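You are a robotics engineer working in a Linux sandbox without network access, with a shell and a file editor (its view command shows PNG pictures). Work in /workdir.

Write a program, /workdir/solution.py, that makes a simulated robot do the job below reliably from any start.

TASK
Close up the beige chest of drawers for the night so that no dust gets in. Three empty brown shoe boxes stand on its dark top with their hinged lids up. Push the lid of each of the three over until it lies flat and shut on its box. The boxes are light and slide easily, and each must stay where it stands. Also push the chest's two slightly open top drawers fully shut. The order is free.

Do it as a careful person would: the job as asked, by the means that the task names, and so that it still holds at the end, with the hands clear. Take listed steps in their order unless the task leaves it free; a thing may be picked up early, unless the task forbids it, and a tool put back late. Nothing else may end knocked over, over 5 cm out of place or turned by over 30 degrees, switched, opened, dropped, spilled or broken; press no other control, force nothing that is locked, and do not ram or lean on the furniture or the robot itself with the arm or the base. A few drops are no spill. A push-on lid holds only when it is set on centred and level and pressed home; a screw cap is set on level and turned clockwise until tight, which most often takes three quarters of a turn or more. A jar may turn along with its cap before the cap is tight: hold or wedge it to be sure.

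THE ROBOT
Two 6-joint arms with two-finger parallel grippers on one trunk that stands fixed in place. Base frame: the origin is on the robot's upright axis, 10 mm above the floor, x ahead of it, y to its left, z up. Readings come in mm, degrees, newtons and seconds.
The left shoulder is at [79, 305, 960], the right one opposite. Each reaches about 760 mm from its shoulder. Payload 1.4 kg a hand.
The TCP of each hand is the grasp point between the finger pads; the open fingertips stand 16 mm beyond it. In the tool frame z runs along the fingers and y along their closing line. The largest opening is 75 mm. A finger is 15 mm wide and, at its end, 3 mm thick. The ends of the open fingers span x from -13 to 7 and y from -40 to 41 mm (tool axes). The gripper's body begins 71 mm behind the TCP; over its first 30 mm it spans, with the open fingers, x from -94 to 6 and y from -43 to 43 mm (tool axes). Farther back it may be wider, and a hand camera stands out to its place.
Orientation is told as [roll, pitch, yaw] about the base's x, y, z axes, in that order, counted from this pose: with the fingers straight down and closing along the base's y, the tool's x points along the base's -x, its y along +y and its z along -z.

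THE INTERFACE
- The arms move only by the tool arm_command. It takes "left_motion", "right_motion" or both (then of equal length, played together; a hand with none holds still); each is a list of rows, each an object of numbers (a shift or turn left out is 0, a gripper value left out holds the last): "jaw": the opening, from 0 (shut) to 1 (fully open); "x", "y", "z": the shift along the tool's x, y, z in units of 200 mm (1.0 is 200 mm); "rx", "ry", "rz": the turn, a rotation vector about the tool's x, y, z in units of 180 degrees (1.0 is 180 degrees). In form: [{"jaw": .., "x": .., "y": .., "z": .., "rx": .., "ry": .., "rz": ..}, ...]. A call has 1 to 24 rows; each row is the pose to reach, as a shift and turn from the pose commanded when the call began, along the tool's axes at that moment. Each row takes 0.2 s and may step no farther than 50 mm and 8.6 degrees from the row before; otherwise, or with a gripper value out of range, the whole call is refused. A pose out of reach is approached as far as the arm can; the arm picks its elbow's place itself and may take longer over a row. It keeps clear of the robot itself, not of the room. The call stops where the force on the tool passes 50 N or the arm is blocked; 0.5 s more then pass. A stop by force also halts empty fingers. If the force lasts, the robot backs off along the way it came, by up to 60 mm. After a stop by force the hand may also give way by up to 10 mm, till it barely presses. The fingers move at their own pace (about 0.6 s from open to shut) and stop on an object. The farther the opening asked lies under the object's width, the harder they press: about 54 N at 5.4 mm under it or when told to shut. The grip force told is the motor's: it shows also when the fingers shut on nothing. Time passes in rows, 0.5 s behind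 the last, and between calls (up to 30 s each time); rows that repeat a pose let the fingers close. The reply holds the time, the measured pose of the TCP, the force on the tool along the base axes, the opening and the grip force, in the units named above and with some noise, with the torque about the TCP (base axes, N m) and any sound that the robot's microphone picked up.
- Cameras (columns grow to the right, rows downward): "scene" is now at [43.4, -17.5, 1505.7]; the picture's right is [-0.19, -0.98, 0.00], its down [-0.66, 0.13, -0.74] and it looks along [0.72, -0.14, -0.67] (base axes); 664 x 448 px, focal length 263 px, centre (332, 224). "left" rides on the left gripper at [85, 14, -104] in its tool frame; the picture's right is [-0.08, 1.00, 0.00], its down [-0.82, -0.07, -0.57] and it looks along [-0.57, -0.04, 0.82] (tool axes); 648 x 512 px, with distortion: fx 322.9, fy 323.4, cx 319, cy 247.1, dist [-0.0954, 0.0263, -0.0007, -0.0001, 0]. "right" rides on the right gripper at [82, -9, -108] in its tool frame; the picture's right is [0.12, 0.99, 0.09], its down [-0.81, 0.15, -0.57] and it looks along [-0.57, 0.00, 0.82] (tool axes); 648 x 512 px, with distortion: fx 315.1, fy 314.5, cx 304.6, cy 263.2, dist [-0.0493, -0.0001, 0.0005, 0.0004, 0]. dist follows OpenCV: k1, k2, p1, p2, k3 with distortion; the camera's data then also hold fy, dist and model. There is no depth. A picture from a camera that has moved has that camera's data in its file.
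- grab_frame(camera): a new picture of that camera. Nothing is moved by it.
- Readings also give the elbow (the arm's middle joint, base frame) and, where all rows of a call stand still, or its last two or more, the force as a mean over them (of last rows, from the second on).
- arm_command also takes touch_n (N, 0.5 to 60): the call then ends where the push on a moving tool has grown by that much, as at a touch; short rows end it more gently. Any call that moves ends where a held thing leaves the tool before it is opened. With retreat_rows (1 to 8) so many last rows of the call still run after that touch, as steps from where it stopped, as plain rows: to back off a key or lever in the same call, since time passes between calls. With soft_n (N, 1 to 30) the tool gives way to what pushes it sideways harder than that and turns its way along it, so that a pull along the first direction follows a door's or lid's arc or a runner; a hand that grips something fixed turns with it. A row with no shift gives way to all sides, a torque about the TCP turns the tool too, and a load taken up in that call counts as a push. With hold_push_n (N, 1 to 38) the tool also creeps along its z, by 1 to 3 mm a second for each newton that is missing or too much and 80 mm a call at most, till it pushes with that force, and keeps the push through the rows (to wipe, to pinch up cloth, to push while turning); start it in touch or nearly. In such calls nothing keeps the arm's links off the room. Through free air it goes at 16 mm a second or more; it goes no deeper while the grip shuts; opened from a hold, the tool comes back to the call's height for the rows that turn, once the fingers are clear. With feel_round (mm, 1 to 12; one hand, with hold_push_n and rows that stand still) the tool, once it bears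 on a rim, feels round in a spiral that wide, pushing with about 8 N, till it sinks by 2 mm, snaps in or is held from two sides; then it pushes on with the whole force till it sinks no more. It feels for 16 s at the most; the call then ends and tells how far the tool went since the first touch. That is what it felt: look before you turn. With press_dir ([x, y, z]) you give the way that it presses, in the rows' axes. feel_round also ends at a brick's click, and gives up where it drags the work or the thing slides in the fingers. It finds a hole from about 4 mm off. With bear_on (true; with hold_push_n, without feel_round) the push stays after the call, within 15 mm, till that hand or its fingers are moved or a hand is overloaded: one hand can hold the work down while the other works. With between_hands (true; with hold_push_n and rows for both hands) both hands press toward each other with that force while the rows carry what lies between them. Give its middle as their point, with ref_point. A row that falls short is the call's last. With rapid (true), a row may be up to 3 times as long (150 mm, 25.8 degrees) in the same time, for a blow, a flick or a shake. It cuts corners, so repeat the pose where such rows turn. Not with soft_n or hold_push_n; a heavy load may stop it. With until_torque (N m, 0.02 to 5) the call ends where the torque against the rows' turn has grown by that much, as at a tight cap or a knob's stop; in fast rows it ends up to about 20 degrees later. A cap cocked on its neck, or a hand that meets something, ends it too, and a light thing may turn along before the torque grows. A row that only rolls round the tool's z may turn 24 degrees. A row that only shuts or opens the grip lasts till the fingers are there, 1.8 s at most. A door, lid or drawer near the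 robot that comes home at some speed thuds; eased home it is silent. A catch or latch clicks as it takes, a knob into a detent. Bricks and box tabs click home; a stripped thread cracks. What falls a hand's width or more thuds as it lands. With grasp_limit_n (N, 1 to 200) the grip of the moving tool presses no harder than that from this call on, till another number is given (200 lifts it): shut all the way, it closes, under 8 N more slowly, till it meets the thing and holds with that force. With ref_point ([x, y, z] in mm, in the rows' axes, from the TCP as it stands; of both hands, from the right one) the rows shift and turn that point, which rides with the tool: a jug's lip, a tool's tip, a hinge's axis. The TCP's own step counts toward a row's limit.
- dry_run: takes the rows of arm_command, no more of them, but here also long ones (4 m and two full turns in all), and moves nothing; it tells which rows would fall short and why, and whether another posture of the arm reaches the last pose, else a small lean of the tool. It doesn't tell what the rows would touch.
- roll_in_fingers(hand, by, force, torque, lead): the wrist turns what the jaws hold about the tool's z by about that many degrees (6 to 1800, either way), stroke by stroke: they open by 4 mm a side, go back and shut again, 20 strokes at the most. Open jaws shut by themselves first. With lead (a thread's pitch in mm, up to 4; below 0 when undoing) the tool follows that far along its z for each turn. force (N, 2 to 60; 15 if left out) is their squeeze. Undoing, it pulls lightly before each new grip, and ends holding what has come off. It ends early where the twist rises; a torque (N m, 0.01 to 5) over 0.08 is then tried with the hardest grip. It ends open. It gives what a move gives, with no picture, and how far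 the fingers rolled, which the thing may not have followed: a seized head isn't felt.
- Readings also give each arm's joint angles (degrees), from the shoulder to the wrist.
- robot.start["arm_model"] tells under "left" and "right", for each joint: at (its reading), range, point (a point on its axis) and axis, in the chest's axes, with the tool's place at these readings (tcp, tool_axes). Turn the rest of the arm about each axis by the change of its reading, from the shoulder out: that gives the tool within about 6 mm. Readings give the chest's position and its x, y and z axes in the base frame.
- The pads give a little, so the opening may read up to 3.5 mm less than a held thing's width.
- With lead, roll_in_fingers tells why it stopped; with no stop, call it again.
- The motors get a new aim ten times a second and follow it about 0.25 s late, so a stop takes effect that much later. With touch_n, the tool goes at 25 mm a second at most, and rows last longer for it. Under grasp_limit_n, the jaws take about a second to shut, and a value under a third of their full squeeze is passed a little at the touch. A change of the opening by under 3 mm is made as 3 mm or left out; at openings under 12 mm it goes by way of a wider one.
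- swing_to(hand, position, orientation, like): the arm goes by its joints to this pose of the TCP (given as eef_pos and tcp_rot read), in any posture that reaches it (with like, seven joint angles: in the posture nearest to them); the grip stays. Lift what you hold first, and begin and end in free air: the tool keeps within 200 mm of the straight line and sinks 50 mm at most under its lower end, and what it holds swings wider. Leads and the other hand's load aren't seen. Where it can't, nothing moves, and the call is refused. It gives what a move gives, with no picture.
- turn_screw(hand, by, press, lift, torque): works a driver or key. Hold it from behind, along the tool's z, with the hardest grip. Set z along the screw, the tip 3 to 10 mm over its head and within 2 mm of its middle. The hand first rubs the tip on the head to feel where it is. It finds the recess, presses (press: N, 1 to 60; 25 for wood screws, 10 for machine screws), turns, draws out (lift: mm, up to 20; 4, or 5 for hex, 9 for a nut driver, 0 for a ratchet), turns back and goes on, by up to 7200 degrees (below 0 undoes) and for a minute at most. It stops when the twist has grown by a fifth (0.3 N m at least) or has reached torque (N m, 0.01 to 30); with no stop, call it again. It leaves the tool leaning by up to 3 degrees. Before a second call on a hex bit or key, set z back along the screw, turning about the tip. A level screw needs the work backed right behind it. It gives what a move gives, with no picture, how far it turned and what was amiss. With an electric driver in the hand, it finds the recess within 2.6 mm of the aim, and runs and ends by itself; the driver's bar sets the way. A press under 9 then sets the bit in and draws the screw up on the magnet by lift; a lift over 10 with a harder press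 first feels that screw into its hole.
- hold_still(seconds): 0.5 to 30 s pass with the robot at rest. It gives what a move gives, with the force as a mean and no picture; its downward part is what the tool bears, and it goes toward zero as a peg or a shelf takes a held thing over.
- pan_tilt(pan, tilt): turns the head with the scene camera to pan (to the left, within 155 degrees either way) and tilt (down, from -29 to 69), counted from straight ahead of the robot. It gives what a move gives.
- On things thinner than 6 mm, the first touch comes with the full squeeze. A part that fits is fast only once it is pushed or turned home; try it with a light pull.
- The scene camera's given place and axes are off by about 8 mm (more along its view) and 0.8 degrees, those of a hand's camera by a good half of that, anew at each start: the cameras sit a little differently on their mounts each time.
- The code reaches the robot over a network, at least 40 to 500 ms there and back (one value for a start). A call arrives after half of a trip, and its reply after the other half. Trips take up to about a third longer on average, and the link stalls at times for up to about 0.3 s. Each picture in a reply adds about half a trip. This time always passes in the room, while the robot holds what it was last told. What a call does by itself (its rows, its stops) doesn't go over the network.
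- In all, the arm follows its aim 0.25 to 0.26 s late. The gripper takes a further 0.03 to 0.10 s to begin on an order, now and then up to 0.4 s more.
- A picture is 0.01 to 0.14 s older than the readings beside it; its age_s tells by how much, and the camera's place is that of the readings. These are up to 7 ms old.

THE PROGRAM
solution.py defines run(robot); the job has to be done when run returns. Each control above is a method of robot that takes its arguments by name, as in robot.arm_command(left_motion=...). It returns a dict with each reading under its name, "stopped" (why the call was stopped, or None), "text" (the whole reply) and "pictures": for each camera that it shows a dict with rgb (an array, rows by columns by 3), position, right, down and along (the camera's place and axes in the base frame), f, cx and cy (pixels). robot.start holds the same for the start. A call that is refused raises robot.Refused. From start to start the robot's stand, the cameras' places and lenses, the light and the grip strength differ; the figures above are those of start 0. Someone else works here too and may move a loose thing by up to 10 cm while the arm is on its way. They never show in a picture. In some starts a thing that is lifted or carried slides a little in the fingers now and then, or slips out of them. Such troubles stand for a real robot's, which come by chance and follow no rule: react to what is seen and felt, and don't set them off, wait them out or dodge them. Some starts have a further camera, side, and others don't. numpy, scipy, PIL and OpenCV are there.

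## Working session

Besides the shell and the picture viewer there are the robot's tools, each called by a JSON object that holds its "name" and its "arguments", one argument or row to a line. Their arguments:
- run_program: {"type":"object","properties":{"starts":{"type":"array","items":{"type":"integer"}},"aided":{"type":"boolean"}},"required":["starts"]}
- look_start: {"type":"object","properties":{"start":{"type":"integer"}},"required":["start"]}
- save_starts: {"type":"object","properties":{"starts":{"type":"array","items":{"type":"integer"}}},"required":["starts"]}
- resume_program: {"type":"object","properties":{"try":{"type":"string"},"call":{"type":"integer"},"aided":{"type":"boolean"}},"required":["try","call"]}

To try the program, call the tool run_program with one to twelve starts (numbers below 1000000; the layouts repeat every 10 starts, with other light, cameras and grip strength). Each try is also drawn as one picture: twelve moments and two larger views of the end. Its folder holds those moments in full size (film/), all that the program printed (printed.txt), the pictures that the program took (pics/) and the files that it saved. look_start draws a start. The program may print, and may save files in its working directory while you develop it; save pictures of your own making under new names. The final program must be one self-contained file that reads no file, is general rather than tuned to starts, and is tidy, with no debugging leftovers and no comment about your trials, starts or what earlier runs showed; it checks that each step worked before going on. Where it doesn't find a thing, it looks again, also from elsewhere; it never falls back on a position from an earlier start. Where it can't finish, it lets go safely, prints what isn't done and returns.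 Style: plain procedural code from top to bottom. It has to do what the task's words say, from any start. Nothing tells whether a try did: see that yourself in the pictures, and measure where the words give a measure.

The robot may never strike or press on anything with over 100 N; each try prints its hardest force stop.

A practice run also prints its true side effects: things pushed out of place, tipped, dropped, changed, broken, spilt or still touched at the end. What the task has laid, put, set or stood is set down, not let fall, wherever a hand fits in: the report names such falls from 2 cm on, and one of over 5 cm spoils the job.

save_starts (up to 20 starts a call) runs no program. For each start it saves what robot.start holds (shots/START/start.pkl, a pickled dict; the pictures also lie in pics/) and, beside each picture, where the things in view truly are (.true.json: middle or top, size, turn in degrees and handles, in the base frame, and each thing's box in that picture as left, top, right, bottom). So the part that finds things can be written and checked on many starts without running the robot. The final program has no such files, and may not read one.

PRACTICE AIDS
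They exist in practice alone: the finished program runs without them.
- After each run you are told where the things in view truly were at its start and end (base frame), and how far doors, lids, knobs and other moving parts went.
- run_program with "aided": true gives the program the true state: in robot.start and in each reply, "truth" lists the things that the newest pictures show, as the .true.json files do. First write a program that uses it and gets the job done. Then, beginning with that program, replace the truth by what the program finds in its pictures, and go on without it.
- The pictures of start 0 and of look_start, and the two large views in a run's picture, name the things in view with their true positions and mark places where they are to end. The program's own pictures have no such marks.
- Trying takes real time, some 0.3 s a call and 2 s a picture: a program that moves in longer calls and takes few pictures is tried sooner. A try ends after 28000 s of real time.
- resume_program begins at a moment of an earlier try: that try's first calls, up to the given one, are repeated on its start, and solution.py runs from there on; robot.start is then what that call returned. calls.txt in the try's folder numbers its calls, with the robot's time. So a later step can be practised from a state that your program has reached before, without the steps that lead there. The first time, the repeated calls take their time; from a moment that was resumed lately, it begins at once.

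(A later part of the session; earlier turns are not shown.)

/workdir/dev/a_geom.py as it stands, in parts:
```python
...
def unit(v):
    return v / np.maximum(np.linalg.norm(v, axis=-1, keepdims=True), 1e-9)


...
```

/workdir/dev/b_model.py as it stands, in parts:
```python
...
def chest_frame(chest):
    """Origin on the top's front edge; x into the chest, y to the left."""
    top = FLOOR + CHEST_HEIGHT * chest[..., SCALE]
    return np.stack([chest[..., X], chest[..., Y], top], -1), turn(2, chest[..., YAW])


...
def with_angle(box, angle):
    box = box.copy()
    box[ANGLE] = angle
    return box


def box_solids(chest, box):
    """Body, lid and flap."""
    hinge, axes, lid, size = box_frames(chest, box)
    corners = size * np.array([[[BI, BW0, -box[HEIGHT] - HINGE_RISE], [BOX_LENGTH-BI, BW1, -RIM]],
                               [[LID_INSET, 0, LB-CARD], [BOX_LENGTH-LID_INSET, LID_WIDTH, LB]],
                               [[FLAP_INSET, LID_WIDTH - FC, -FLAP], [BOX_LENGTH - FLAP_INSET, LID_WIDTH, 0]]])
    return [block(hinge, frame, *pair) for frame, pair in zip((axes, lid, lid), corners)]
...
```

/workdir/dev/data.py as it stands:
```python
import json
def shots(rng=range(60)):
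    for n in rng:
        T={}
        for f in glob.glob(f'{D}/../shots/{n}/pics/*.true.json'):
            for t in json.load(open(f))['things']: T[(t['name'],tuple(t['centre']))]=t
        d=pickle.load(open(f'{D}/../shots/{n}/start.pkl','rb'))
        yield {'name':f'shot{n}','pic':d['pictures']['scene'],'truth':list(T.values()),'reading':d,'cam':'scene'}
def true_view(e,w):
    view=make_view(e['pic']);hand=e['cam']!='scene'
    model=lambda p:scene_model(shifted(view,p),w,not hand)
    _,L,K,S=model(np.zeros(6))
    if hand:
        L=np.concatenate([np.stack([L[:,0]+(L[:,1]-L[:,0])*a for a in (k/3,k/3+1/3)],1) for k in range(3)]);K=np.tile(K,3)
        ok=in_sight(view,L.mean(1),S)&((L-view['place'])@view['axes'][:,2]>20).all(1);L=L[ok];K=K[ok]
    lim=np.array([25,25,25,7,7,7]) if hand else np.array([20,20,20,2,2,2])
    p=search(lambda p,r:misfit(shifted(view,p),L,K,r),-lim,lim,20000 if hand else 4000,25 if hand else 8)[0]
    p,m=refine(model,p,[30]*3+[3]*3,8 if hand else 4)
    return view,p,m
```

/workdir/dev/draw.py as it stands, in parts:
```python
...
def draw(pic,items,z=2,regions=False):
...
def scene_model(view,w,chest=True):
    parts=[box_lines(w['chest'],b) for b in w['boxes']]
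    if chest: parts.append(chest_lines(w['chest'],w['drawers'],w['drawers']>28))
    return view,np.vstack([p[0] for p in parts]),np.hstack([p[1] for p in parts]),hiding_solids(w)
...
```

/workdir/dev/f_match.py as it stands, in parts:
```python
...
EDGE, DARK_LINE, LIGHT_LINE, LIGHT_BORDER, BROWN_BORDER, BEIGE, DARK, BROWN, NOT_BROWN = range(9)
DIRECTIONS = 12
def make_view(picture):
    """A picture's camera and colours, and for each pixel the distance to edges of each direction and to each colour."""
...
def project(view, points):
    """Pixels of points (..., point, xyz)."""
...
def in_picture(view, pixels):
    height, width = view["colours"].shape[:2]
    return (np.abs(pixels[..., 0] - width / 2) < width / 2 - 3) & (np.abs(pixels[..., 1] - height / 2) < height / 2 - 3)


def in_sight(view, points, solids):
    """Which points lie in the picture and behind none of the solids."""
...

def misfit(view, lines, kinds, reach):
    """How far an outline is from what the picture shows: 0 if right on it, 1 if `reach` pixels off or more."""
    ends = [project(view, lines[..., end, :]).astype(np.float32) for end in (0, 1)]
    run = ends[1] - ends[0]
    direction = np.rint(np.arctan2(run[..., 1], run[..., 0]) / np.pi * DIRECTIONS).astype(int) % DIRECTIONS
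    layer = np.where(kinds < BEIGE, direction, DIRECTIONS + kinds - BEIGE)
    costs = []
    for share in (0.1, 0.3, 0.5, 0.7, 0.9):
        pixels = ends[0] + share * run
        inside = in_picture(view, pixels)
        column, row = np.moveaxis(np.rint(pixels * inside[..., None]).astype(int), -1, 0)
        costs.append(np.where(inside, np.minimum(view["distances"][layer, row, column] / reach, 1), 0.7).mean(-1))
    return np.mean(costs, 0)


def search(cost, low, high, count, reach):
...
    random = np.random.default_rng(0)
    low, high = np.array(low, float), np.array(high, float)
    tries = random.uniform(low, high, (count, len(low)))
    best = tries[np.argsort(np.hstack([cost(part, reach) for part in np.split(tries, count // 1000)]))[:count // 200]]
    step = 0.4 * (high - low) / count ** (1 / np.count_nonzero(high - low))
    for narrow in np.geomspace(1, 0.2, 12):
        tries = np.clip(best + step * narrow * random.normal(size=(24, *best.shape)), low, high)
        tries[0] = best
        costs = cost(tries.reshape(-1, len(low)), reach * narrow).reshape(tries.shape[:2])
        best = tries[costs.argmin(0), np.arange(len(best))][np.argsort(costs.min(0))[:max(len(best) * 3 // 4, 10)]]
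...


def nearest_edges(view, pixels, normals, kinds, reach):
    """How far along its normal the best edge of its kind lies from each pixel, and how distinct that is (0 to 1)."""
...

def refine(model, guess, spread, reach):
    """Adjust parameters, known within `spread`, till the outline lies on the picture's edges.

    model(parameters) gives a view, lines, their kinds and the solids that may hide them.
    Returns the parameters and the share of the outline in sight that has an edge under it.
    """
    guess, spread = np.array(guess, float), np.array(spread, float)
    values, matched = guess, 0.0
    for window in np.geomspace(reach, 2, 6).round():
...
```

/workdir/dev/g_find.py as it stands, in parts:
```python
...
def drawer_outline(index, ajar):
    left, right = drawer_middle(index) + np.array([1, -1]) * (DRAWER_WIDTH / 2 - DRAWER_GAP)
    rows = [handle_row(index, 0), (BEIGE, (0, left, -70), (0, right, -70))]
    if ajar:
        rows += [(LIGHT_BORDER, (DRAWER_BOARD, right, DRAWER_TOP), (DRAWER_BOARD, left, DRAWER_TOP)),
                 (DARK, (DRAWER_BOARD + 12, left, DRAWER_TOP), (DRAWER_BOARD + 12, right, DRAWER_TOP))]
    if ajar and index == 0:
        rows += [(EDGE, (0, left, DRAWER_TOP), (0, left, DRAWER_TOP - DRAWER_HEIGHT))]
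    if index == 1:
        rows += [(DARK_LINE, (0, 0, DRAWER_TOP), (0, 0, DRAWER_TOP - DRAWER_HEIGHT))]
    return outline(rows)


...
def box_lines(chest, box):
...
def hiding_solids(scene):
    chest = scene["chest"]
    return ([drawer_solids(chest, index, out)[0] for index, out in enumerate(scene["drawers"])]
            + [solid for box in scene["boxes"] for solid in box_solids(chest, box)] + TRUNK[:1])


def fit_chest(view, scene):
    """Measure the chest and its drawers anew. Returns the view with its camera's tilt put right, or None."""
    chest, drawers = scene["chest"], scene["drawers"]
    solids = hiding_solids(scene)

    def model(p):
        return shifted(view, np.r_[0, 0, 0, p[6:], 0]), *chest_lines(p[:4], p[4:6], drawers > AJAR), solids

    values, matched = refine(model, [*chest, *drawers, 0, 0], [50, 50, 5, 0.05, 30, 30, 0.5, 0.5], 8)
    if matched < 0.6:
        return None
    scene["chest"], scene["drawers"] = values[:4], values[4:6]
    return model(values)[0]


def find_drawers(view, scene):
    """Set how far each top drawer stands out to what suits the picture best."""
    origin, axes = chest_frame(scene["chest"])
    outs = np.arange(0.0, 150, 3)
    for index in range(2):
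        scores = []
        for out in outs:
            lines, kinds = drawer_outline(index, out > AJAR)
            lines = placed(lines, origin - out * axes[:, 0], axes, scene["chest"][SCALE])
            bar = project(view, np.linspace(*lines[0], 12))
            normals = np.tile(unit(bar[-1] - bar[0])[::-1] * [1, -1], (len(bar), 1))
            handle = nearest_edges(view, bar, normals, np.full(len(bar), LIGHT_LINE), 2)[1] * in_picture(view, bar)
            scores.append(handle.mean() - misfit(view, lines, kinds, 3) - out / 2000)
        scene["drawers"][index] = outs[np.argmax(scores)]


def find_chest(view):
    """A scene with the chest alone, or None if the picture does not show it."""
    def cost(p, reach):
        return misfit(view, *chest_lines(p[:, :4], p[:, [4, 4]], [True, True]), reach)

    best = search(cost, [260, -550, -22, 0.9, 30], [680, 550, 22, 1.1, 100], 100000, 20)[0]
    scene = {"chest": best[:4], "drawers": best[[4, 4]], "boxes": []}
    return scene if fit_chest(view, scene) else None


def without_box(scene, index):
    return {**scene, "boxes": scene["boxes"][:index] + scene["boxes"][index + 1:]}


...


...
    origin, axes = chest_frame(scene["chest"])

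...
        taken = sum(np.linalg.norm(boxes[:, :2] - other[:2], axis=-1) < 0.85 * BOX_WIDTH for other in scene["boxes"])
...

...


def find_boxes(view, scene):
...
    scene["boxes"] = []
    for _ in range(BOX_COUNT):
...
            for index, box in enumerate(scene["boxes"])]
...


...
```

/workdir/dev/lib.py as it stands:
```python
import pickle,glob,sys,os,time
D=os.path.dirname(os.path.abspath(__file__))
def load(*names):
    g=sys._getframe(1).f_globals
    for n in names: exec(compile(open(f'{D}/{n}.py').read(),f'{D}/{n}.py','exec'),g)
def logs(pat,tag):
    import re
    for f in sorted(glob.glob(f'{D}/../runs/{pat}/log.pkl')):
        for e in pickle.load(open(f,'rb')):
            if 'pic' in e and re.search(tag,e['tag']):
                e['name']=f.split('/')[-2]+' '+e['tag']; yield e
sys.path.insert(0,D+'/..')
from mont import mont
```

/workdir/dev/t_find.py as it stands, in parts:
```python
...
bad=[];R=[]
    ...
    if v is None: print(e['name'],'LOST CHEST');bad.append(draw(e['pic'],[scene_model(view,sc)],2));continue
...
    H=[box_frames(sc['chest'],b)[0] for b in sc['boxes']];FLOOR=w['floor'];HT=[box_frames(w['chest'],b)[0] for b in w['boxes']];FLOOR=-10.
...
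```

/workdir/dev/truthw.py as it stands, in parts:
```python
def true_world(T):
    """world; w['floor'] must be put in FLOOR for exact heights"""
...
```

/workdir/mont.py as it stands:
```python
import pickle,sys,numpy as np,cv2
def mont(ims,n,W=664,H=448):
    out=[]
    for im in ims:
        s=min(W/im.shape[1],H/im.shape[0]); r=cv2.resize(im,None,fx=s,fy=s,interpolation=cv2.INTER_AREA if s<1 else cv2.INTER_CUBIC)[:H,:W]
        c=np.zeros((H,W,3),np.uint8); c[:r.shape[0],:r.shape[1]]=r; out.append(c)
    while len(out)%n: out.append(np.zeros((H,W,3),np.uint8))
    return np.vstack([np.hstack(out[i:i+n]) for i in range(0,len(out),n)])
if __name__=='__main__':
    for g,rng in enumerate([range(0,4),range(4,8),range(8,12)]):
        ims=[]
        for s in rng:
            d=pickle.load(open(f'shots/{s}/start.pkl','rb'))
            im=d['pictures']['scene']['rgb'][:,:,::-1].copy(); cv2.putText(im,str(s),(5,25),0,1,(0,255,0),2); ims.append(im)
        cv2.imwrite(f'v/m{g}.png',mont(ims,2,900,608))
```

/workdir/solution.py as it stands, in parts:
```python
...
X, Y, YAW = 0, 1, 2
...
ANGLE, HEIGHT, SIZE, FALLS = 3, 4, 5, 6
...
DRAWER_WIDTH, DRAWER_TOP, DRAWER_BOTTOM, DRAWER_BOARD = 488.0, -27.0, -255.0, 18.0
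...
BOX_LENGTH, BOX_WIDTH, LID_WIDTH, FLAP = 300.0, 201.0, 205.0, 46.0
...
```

View /workdir/v/badsho.png

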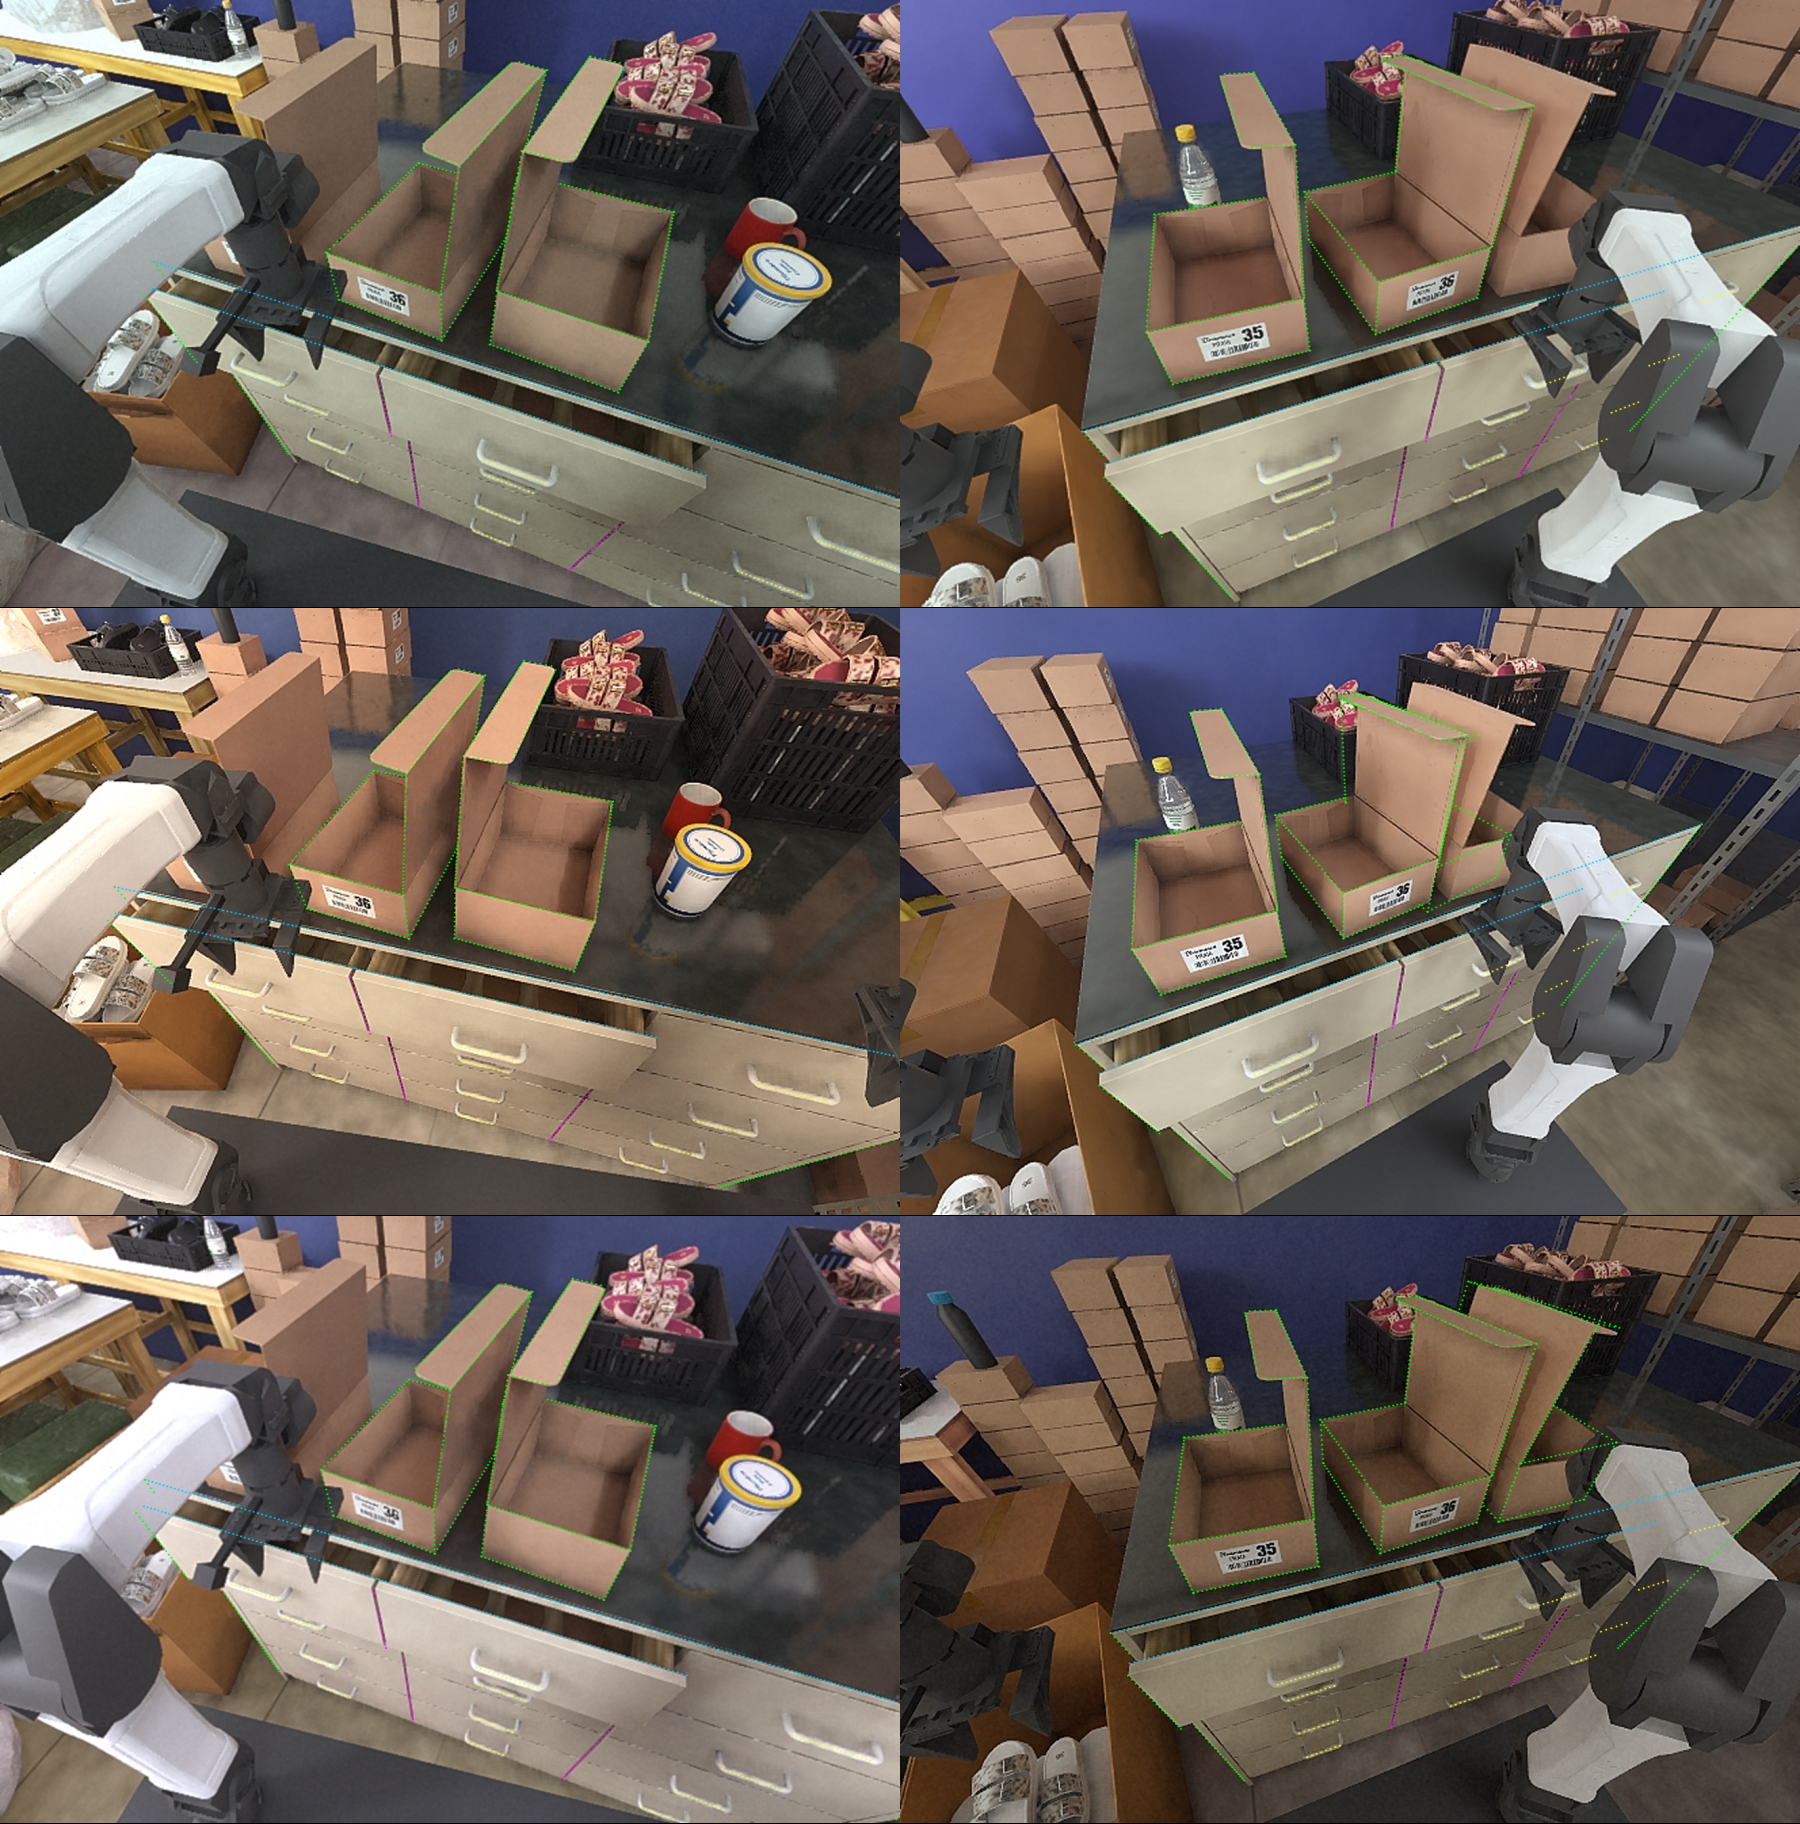

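```bash
cd /workdir/dev; python - <<'E'
s=open('f_match.py').read()
s=s.replace('"""Parameters between low and high with the least cost(parameters, reach), by ever narrower random draws."""','"""Ten parameter sets between low and high with a low cost(parameters, reach), by ever narrower random draws."""')
s=s.replace("    return best[0]\n","    return best[:10]\n")
open('f_match.py','w').write(s)
s=open('data.py').read()
s=s.replace("25 if hand else 8)","25 if hand else 8)[0]")
open('data.py','w').write(s)
s=open('g_find.py').read()
s=s.replace("100000, 20)","100000, 20)[0]")
s=s[:s.index("def search_box")]+'''def without_box(scene, index):
    return {**scene, "boxes": scene["boxes"][:index] + scene["boxes"][index + 1:]}


def fit_box(view, chest, box, solids, spread=(15, 15, 4, 6, 0, 0, 0)):
    """A box measured finely, and the share of its outline that the picture bears out."""
    return refine(lambda p: (view, *box_lines(chest, p), solids + box_solids(chest, p)), box, spread, 5)


def likely_boxes(view, scene, low, high, count):
    """Boxes within these limits that suit the picture, stand on the top and are clear of the scene's boxes."""
    origin, axes = chest_frame(scene["chest"])

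    def cost(boxes, reach):
        overhangs = (boxes[:, :2] - origin[:2]) @ axes[:2, 0] < 40
        taken = sum(np.linalg.norm(boxes[:, :2] - other[:2], axis=-1) < 0.85 * BOX_WIDTH for other in scene["boxes"])
        return misfit(view, *box_lines(scene["chest"], boxes), reach) + taken + overhangs

    return list(search(cost, low, high, count, 14))


def find_boxes(view, scene):
    """Fill the scene with the open boxes on the chest, from left to right. False unless all are clearly seen."""
    chest, spread = scene["chest"], (15, 15, 4, 6, 6, 0.01, 0)
    low = [chest[X] + 40, chest[Y] - 600, chest[YAW] - 25, 50, 104, 1]
    high = [chest[X] + 320, chest[Y] + 450, chest[YAW] + 25, 125, 128, 1]
    scene["boxes"] = []
    for _ in range(BOX_COUNT):
        fits = [fit_box(view, chest, box, hiding_solids(scene), spread) for falls in (1, -1)
                for box in likely_boxes(view, scene, [*low, falls], [*high, falls], 60000)]
        scene["boxes"].append(max(fits, key=lambda fit: fit[1] - misfit(view, *box_lines(chest, fit[0]), 3))[0])
    fits = [fit_box(view, chest, box, hiding_solids(without_box(scene, index)), spread)
            for index, box in enumerate(scene["boxes"])]
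    scene["boxes"] = sorted((box for box, _ in fits), key=lambda box: -box[Y])
    scene["dev"] = [m for _, m in fits]
    return all(matched > WELL_MATCHED for _, matched in fits)


def find_box_again(view, scene, index):
    """Measure a box's place and lid anew; it may have been moved. False if it is not clearly seen."""
    chest, box, rest = scene["chest"], scene["boxes"][index], without_box(scene, index)
    play = np.array([110, 110, 20, 0, 0, 0, 0])
    guesses = [box, with_angle(box, 0)]
    for low, high in ((0, 45), (45, 125)):
        guesses += likely_boxes(view, rest, with_angle(box - play, low), with_angle(box + play, high), 12000)[:5]
    fits = [fit_box(view, chest, guess, hiding_solids(rest)) for guess in guesses]
    # An open box's rim looks much like a shut lid's outline, so a raised lid gets the benefit of the doubt.
    found, matched = max(fits, key=lambda fit: fit[1] + 0.05 * (fit[0][ANGLE] > 10))
    scene["dev"] = fits
    if matched > WELL_MATCHED:
        scene["boxes"][index] = found
    return matched > WELL_MATCHED


AJAR, BOX_COUNT, WELL_MATCHED = 28, 3, 0.75
'''
open('g_find.py','w').write(s)
s=open('t_find.py').read()
s=s.replace("fits=find_boxes(v,sc)","find_boxes(v,sc);fits=[(0,m) for m in sc['dev']]")
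open('t_find.py','w').write(s)
E
cat > t_again.py <<'E'
from lib import *
load('a_geom','b_model','c_arm','f_match','g_find','truthw','draw','data')
R=[];DD=[]
for e in logs(sys.argv[1],sys.argv[2]):
    w=true_world(e['truth']);t=time.time();view=make_view(e['pic'])
    if e['tag']=='aimed':
        sc=find_chest(view);v=fit_chest(view,sc);find_drawers(v,sc);v=fit_chest(view,sc);assert find_boxes(v,sc)
        off=np.array(sc['boxes'])-w['boxes'];off[:,3]=0;continue
    find_drawers(v,sc);v=fit_chest(view,sc)
    DD+=list(zip(w['drawers'],sc['drawers']))
    for i in range(3):
        ok=find_box_again(v,sc,i);d=(sc['boxes'][i]-w['boxes'][i]-off[i])[:4];a=w['boxes'][i][3]
        good=max([m for b,m in sc['dev'] if abs(b[3]-a)<3]+[0]);wrong=max([m for b,m in sc['dev'] if abs(b[3]-a)>=3]+[0])
        R.append([a,*d,good,good-wrong])
        if not ok or abs(d).max()>3 or good-wrong<.05: print(e['name'],i,ok,a,d,round(good,2),round(wrong,2))
R=np.array(R);print(time.time()-t)
for lo,hi in ((-1,2),(2,50),(50,130)):
    x=R[(R[:,0]>lo)&(R[:,0]<=hi)]
    if len(x): print(lo,hi,len(x));print(np.percentile(x,[0,5,50,95,100],axis=0))
DD=np.array(DD);print('shut',np.percentile(DD[DD[:,0]<.3,1],[0,5,50,95,100]));print(DD[(DD[:,0]>.3)&(DD[:,0]<50)][::3].T)
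E
export OMP_NUM_THREADS=1 OPENBLAS_NUM_THREADS=1; (python t_again.py '010*' '^(aimed|d0|d1|l0|l1|l2)$' > /tmp/f1.txt 2>&1 &); python t_find.py shots 0 60;  cat /tmp/f1.txt
```

```text
shot1 BAD [-9.29 -3.35 -0.13  0.02] [1.33 1.28] [0.98 0.99 0.77] [ -6.51  -0.44   0.41  13.5  -10.36   0.28  -0.48   0.41  -1.33]
shot7 BAD [ 9.83 -2.96  0.27  0.  ] [0.44 0.24] [0.98 0.96 0.63] [  0.57   0.74   0.26   0.31  -0.51   0.04   4.1   24.15 -16.21]
shot11 BAD [-3.57  1.84 -0.09  0.01] [0.51 0.6 ] [0.99 0.99 0.74] [-6.43 -0.61 -0.08 13.58 -7.21  5.71 -0.45  0.31 -1.64]
shot17 BAD [5.42 5.51 0.78 0.  ] [0.81 0.39] [0.99 0.94 0.66] [  1.07   0.64   0.33   0.71  -0.72  -0.43   8.62   8.86 -11.96]
shot21 BAD [ 9.32 -4.96  0.32  0.  ] [-0.36 -0.13] [0.98 0.93 0.74] [ -6.13  -0.54   0.89  13.8  -13.48   7.36  -0.06   0.57  -0.75]
shot27 BAD [-9.21 10.98 -0.73  0.01] [0.64 0.76] [1.   0.98 0.76] [-0.44  0.76  0.51 -0.66 -0.37 -0.39 -0.16 -6.5   5.88]
shot31 BAD [ 8.85 11.33  0.34  0.01] [0.66 0.79] [1.   0.99 0.76] [-6.01 -0.46  0.15 13.64 -8.96  4.04  0.    0.41 -1.5 ]
shot37 BAD [  5.17 -16.27  -1.61   0.  ] [3.12 2.68] [1.   0.93 0.67] [ -1.26   0.61  -0.32  -1.59   0.01  -0.    -1.84  22.46 -18.55]
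shot41 BAD [4.   0.61 0.17 0.  ] [-0.13 -0.06] [1.   0.97 0.69] [-6.24 -0.62 -0.08 14.35 -5.39  7.63 -0.15  0.48 -1.25]
shot51 BAD [11.68  1.6  -0.03  0.01] [0.4  0.52] [0.99 0.96 0.69] [-6.42 -0.39  0.1  13.82 -5.34 -0.96 -0.38  0.41 -1.18]
shot57 BAD [20.05  3.89  0.58 -0.  ] [0.16 0.15] [0.99 0.93 0.69] [  0.9    0.71   0.6    0.37  -0.31   0.95  14.67   9.15 -19.49]
t 6.407537460327148 60
[[  -9.7 -270.5  -18.9 -222.1   -1.1   -6.9   -6.5   -1.6   -1.8   -0.6  -13.5   -6.5   -0.4   -1.   -19.5   -0.6   -0.8   -0.8   -0.6   -0.5    0.6]
 [  -4.1  -41.   -10.6  -21.7    0.2   -0.5   -1.9   -0.8   -0.8    0.2   -1.2    0.2    0.1   -0.4   -1.5   -0.    -0.1   -0.2   -0.     0.2    0.7]
 [   5.2    0.1   -3.9   -0.7    2.5    0.2   -0.2   -0.1   -0.     0.5    0.4    0.4    0.6    0.1   -0.6    0.4    0.4    0.4    0.8    1.1    0.9]
 [  30.9    8.5    4.4    3.1   10.1    0.8    0.7    2.3    0.7    0.7    0.5    0.7    1.4    0.7    0.7    0.8    0.8    1.4    1.8    2.     1. ]
 [ 193.2   18.1   14.     9.6   23.9    1.5    1.1   14.3   14.7    1.     0.7   24.1    1.6    7.6    5.9    3.1    2.7    3.4    3.6    3.2    1. ]]
010_start0 d0 1 True 90.1 [ 0.64  0.72 -0.04  0.75] 0.96 0.98
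010_start0 d0 2 True 93.0 [ 0.19  0.72 -0.15 -0.03] 0.91 0.93
010_start0 d1 1 True 90.1 [1.06 0.65 0.   0.83] 0.95 0.97
010_start0 d1 2 True 93.0 [ 0.55  0.14 -0.18 -0.02] 0.92 0.92
010_start0 l0 1 True 90.1 [-0.37  0.51 -0.    0.5 ] 0.97 1.0
010_start0 l0 2 True 93.0 [-0.37  0.55 -0.03  0.22] 0.93 0.89
010_start0 l2 1 True 90.1 [ 0.03  0.45 -0.02  0.43] 0.98 0.99
010_start0 l2 2 True -0.0 [ 4.39 -7.82  0.18 -1.09] 0.85 0.65
010_start0 l1 2 True -0.0 [ 4.25 -7.56  0.22 -1.06] 0.83 0.7
010_start11 l0 0 True 29.9 [0.07 3.51 0.2  6.27] 0 0.86
010_start11 l2 0 True 29.9 [0.54 3.35 0.07 0.77] 0.99 0.89
010_start11 l1 0 True 29.9 [0.79 3.51 0.09 0.8 ] 0.99 0.88
010_start13 d1 1 True 89.9 [-1.27 -0.73 -0.04  0.16] 0.99 0.95
010_start13 d1 2 True 93.0 [-1.21 -0.03 -0.1   0.12] 0.96 0.91
010_start13 l0 0 True -0.0 [ 0.76  3.23  0.44 -0.52] 0.91 0.73
010_start13 l0 2 True 93.0 [-0.97 -0.08 -0.06  0.17] 0.97 0.92
010_start13 l2 0 True -0.0 [ 1.12  3.6   0.37 -0.76] 0.92 0.72
010_start15 l0 0 True -0.0 [ 1.34  3.74  0.81 -0.62] 0.98 0.55
010_start15 l2 0 True -0.0 [ 1.43  3.58  0.8  -0.62] 0.95 0.81
010_start15 l2 2 True -0.0 [ 4.3  -1.61  0.08 -0.53] 0.8 0.67
010_start15 l1 2 True -0.0 [ 3.69 -0.33  0.3  -0.1 ] 0.8 0.67
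010_start4 d0 1 True 89.3 [-0.41 -0.88  0.01  0.2 ] 1.0 0.97
010_start4 d1 1 True 89.3 [-1.19 -0.83  0.02  0.24] 1.0 0.96
010_start6 l2 2 True -0.0 [ 3.65 -1.93 -0.45 -0.45] 0.93 0.85
010_start6 l1 2 True -0.0 [ 2.89 -3.56 -1.72 91.48] 0.88 0.84
010_start7 d0 0 True 91.8 [ 0.26  0.28 -0.    0.97] 0.97 0.93
010_start7 l2 2 True -0.0 [ 4.93 -8.54 -0.25 -0.71] 0.87 0.67
010_start7 l1 2 True -0.0 [ 4.9  -7.76  0.03 -0.61] 0.9 0.58
010_start9 d0 1 True 101.8 [-0.18 -0.1   0.06  0.64] 0.94 0.92
010_start9 d1 1 True 101.8 [0.4  0.33 0.02 0.82] 0.94 0.93
010_start9 l0 1 True 101.8 [-0.09  0.55  0.01  0.82] 0.95 0.96
010_start9 l2 1 True 101.8 [-0.03  0.58  0.11  0.41] 0.98 0.96
010_start9 l2 2 True -0.0 [3.44 0.05 0.29 0.21] 0.86 0.67
010_start9 l1 1 True -0.0 [ 3.11  0.43 -0.07 -0.06] 0.88 0.68
010_start9 l1 2 True -0.0 [3.35 0.28 0.44 0.28] 0.89 0.7
1.559251308441162
-1 2 45
[[ 0.   -2.14 -8.54 -1.72 -1.09  0.8   0.04]
 [ 0.   -2.   -7.72 -0.29 -0.75  0.83  0.09]
 [ 0.   -0.43  0.28  0.29  0.3   0.93  0.2 ]
 [-0.    4.37  3.51  0.81  1.4   0.98  0.41]
 [ 0.    4.93  3.74  0.84 91.48  1.    0.44]]
2 50 3
[[29.9   0.07  3.35  0.07  0.77  0.   -0.86]
 [29.9   0.12  3.37  0.07  0.78  0.1  -0.77]
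 [29.9   0.54  3.51  0.09  0.8   0.99  0.09]
 [29.9   0.76  3.51  0.19  5.73  0.99  0.11]
 [29.9   0.79  3.51  0.2   6.27  0.99  0.11]]
50 130 72
[[ 79.9   -1.68  -1.99  -0.18  -0.66   0.91  -0.03]
 [ 80.1   -1.26  -1.36  -0.05  -0.25   0.93  -0.02]
 [ 90.7   -0.33   0.01   0.01   0.44   0.98   0.08]
 [101.8    0.59   0.72   0.14   0.82   1.     0.2 ]
 [108.     1.75   1.47   0.46   0.97   1.     0.23]]
shut [-1.05 -0.95  0.8  71.32 79.69]
[[ 6.7   6.7   1.3  15.6   1.3   8.5   6.4   8.5   4.5   4.5 ]
 [68.69  6.84  1.28 15.02  1.43  8.2   6.33  8.43  4.97  4.8 ]]
```

```bash
cd /workdir/dev; python - <<'E'
s=open('f_match.py').read()
a=s.index("def misfit");b=s.index("def search")
s=s[:a]+'''def layers(run, kinds):
    """Which of a view's distance maps belongs to each line, from its run in the picture and its kind."""
    direction = np.rint(np.arctan2(run[..., 1], run[..., 0]) / np.pi * DIRECTIONS).astype(int) % DIRECTIONS
    return np.where(kinds < BEIGE, direction, DIRECTIONS + kinds - BEIGE)


def misfit(view, lines, kinds, reach):
    """How far outlines are from what the picture shows: 0 if right on it, 1 if `reach` pixels off or more."""
    first, last = [project(view, lines[..., end, :]).astype(np.float32) for end in (0, 1)]
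    layer, costs = layers(last - first, kinds), []
    for share in (0.1, 0.3, 0.5, 0.7, 0.9):
        pixels = first + share * (last - first)
        inside = in_picture(view, pixels)
        column, row = np.moveaxis(np.rint(pixels * inside[..., None]).astype(int), -1, 0)
        costs.append(np.where(inside, np.minimum(view["distances"][layer, row, column] / reach, 1), 0.7).mean(-1))
    return np.mean(costs, 0)


'''+s[b:]
a=s.index("def refine")
s=s[:a]+'''def samples(view, lines, solids):
    """Spots in sight, a few pixels apart, on the lines: their lines' numbers, the weights of its ends and its run."""
    run = project(view, lines[:, 1]) - project(view, lines[:, 0])
    counts = np.clip(np.linalg.norm(run, axis=-1) / 4, 2, 60).astype(int)
    which = np.repeat(np.arange(len(lines)), counts)
    share = np.hstack([(np.arange(count) + 0.5) / count for count in counts])
    weights = np.stack([1 - share, share], -1)[..., None]
    seen = in_sight(view, (lines[which] * weights).sum(1), solids)
    return which[seen], weights[seen], run[which[seen]]


def refine(model, guess, spread, reach):
    """Adjust parameters, known within `spread`, till the outline lies on the picture's edges.

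    model(parameters) gives a view, lines, their kinds and the solids that may hide them.
    """
    guess, spread = np.array(guess, float), np.array(spread, float)
    values = guess
    for window in np.geomspace(reach, 2, 6).round():
        view, lines, kinds, solids = model(values)
        on_edges = kinds < BEIGE
        which, weights, run = samples(view, lines[on_edges], solids)
        if len(which) < 10:
            break
        nearby = map(model, np.vstack([values, values + 0.01 * np.diag(spread)]))
        pixels, *nudged = [project(v, (ends[on_edges][which] * weights).sum(1)) for v, ends, _, _ in nearby]
        normals = unit(run[:, ::-1] * [1, -1])
        slopes = ((nudged - pixels) * normals).sum(-1) / 0.01
        offsets, strength = nearest_edges(view, pixels, normals, kinds[on_edges][which], window)
        step = np.zeros(len(values))
        for _ in range(6):
            weighted = slopes * strength / (1 + ((offsets - step @ slopes) / (0.5 * window)) ** 2) ** 2
            step = np.linalg.solve(weighted @ slopes.T + np.eye(len(step)),
                                   weighted @ offsets - (values - guess) / np.maximum(spread, 1e-9))
        values = values + step * spread
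    return values


def evidence(view, lines, kinds, solids):
    """How much in the picture speaks for an outline, less what speaks against it, and the share that is borne out."""
    which, weights, run = samples(view, lines, solids)
    column, row = np.rint(project(view, (lines[which] * weights).sum(1))).astype(int).T
    borne_out = view["distances"][layers(run, kinds[which]), row, column] < 2.5
    cells = np.unique((row // 5 * 1000 + column // 5)[borne_out & (kinds[which] < BEIGE)])
    return len(cells) - np.count_nonzero(~borne_out), np.count_nonzero(borne_out) / max(len(which), 60)


'''
open('f_match.py','w').write(s)
s=open('data.py').read()
s=s.replace("p,m=refine(model,p,[30]*3+[3]*3,8 if hand else 4)","p=refine(model,p,[30]*3+[3]*3,8 if hand else 4);m=evidence(*model(p))[1]")
open('data.py','w').write(s)
s=open('g_find.py').read()
s=s.replace('''        rows += [(LIGHT_BORDER, (DRAWER_BOARD, right, DRAWER_TOP), (DRAWER_BOARD, left, DRAWER_TOP)),
                 (DARK, (DRAWER_BOARD + 12, left, DRAWER_TOP), (DRAWER_BOARD + 12, right, DRAWER_TOP))]''','''        rows += [(kind, *[(DRAWER_BOARD + behind, y, DRAWER_TOP) for y in np.linspace(right, left, 3)])
                 for kind, behind in ((LIGHT_BORDER, 0), (DARK, 8))]''')
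s=s.replace('''    values, matched = refine(model, [*chest''','''    values = refine(model, [*chest''').replace("    if matched < 0.6:\n","    scene['devc'] = evidence(*model(values))[1]\n    if evidence(*model(values))[1] < 0.6:\n")
s=s.replace("handle.mean() - misfit(view, lines, kinds, 3) - out / 2000","0.3 * handle.mean() - misfit(view, lines, kinds, 3) + 0.1 * (out > AJAR)")
a=s.index("def fit_box");b=s.index("def likely_boxes")
s=s[:a]+'''def fit_box(view, chest, guesses, solids, spread=(15, 15, 4, 6, 0, 0, 0)):
    """Of the guesses, each measured finely, the box with the most evidence, and the share of it that is borne out."""
    def model(box):
        return view, *box_lines(chest, box), solids + box_solids(chest, box)

    fits = [refine(model, guess, spread, 5) for guess in guesses]
    DEV[:] = [(b, *evidence(*model(b))) for b in fits]
    best = max(fits, key=lambda box: evidence(*model(box)))
    return best, evidence(*model(best))[1]
DEV=[]


'''+s[b:]
s=s.replace('''        fits = [fit_box(view, chest, box, hiding_solids(scene), spread) for falls in (1, -1)
                for box in likely_boxes(view, scene, [*low, falls], [*high, falls], 60000)]
        scene["boxes"].append(max(fits, key=lambda fit: fit[1] - misfit(view, *box_lines(chest, fit[0]), 3))[0])
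    fits = [fit_box(view, chest, box,''','''        guesses = [box for falls in (1, -1) for box in likely_boxes(view, scene, [*low, falls], [*high, falls], 60000)]
        scene["boxes"].append(fit_box(view, chest, guesses, hiding_solids(scene), spread)[0])
    fits = [fit_box(view, chest, [box],''')
a=s.index("    fits = [fit_box(view, chest, guess, hiding");b=s.index("    if matched > WELL_MATCHED:\n        scene")
s=s[:a]+"    found, matched = fit_box(view, chest, guesses, hiding_solids(rest))\n"+s[b:]
open('g_find.py','w').write(s)
s=open('t_again.py').read()
s=s.replace("good=max([m for b,m in sc['dev'] if abs(b[3]-a)<3]+[0]);wrong=max([m for b,m in sc['dev'] if abs(b[3]-a)>=3]+[0])","good,gm=max([m for b,*m in DEV if abs(b[3]-a)<3]+[[0,0]]);wrong,wm,wa=max([[*m,b[3]] for b,*m in DEV if abs(b[3]-a)>=3]+[[-99,0,0]])")
s=s.replace("R.append([a,*d,good,good-wrong])","R.append([a,*d,good,good-wrong,gm,wm])").replace("good-wrong<.05: print(e['name'],i,ok,a,d,round(good,2),round(wrong,2))","good-wrong<10: print(e['name'],i,ok,a,d,good,wrong,round(wa));bad.append(draw(e['pic'],[scene_model(v,sc)],3)[150:1000,350:1650])").replace("abs(d).max()>3","abs(d).max()>5").replace("R=[];DD=[]","R=[];DD=[];bad=[]")
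s+="if bad: cv2.imwrite('../v/a.png',mont(bad[::max(len(bad)//4,1)][:4],2,900,600))\n"
open('t_again.py','w').write(s)
E
export OMP_NUM_THREADS=1 OPENBLAS_NUM_THREADS=1; (python t_find.py shots 0 30 > /tmp/f1.txt 2>&1 &); python t_again.py '010*' '^(aimed|d0|d1|l0|l1|l2)$'; sleep 80; cat /tmp/f1.txt
```

```text
010_start0 l2 2 True -0.0 [ 4.43 -7.82  0.23 -1.1 ] 64 -11 95
010_start0 l1 2 True -0.0 [ 4.33 -7.64  0.23 -1.05] 73 5 111
010_start11 l0 0 True 29.9 [-0.02  3.27  0.22  6.81] 0 50 37
010_start7 l2 2 True -0.0 [ 4.75 -8.12 -0.19 -0.71] 62 23 115
010_start7 l1 2 True -0.0 [ 4.83 -7.72  0.06 -0.68] 73 5 124
2.0066866874694824
-1 2 45
[[  0.    -2.36  -8.12  -0.48  -1.1   62.    12.     0.94   0.67]
 [  0.    -2.07  -7.7   -0.2   -0.7   68.    16.8    0.95   0.67]
 [  0.    -0.4    0.15   0.26   0.11  97.    60.     0.98   0.75]
 [ -0.     4.41   1.72   0.82   1.05 117.6  118.4    1.     0.86]
 [  0.     4.83   2.52   0.92   1.41 118.   138.     1.     0.95]]
2 50 3
[[ 29.9   -0.02   3.27   0.02   0.68   0.   -50.     0.     0.87]
 [ 29.9    0.03   3.27   0.02   0.69   8.8  -41.5    0.1    0.87]
 [ 29.9    0.44   3.3    0.06   0.72  88.    35.     0.97   0.88]
 [ 29.9    0.49   3.36   0.2    6.2   88.9   35.9    0.98   0.88]
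 [ 29.9    0.49   3.37   0.22   6.81  89.    36.     0.98   0.89]]
50 130 72
[[ 79.9   -1.62  -1.62  -0.24  -0.62  74.    21.     0.88   0.81]
 [ 80.1   -1.17  -1.24  -0.04  -0.31  83.75  37.     0.91   0.84]
 [ 90.7   -0.34   0.01   0.01   0.45 137.    58.5    0.98   0.93]
 [101.8    0.47   0.69   0.14   0.86 155.    83.45   1.     0.99]
 [108.     1.77   1.6    0.43   0.97 160.    91.     1.     0.99]]
shut [-1.01 -0.9   0.7  69.91 74.34]
[[ 6.7   6.7   1.3  15.6   1.3   8.5   6.4   8.5   4.5   4.5 ]
 [68.44  6.88  1.11 15.01  1.14  8.29  6.38  8.17  5.04  4.79]]
shot1 BAD [-9.39 -3.48 -0.13  0.02] [1.34 1.25] [0.96 0.99 0.64] [-6.53 -0.51  0.39 15.31  6.94 -5.22 -0.48  0.45 -1.27]
shot7 BAD [ 9.79 -2.93  0.27  0.  ] [0.47 0.29] [0.97 0.98 0.7 ] [  0.57   0.75   0.31   0.32  -0.5    0.05   1.2   -6.42 -18.95]
shot11 BAD [-3.56  1.88 -0.09  0.01] [0.49 0.56] [1.   0.96 0.55] [-6.41 -0.61 -0.12 16.87 -3.03  0.43 -0.46  0.32 -1.63]
shot21 BAD [ 9.38 -4.79  0.32  0.  ] [-0.33 -0.14] [0.96 0.99 0.62] [ -6.04  -0.43   0.9    1.09  -7.85  15.27  -0.36 -11.54 -18.96]
shot27 BAD [-9.22 10.91 -0.73  0.01] [0.7  0.73] [0.97 0.98 0.81] [-0.44  0.74  0.53 -0.66 -0.33 -0.31  2.   -2.37  6.14]
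t 5.776049375534058 30
[[  -9.7 -268.6  -18.9 -218.9 -168.3  -14.5   -6.5   -1.4   -1.    -0.6   -7.8  -11.5   -0.6   -5.2  -19.    -0.6   -0.8   -0.8   -0.4   -0.5    0.5]
 [  -4.8  -18.4  -10.6   -9.3   -0.2   -0.3   -1.6   -0.9   -0.7    0.2   -0.4   -0.4    0.3   -0.6   -1.5   -0.1   -0.    -0.3    0.1    0.1    0.7]
 [   6.4   -0.3   -2.6   -0.8    2.4    0.4   -0.2   -0.     0.1    0.5    0.3    0.4    0.9    0.1   -0.5    0.5    0.3    0.4    0.8    1.1    0.9]
 [  17.6    8.3    4.     3.2    5.3    0.9    0.7    1.     0.8    0.7    0.6    0.6    1.4    0.6    0.6    0.8    0.7    1.4    1.4    1.9    1. ]
 [ 178.2   11.2    7.7    4.3   21.8    5.2    1.1   16.9    2.     0.9    6.9    0.7    1.6   15.3    6.1    1.3    1.3    2.5    2.8    3.2    1. ]]
```

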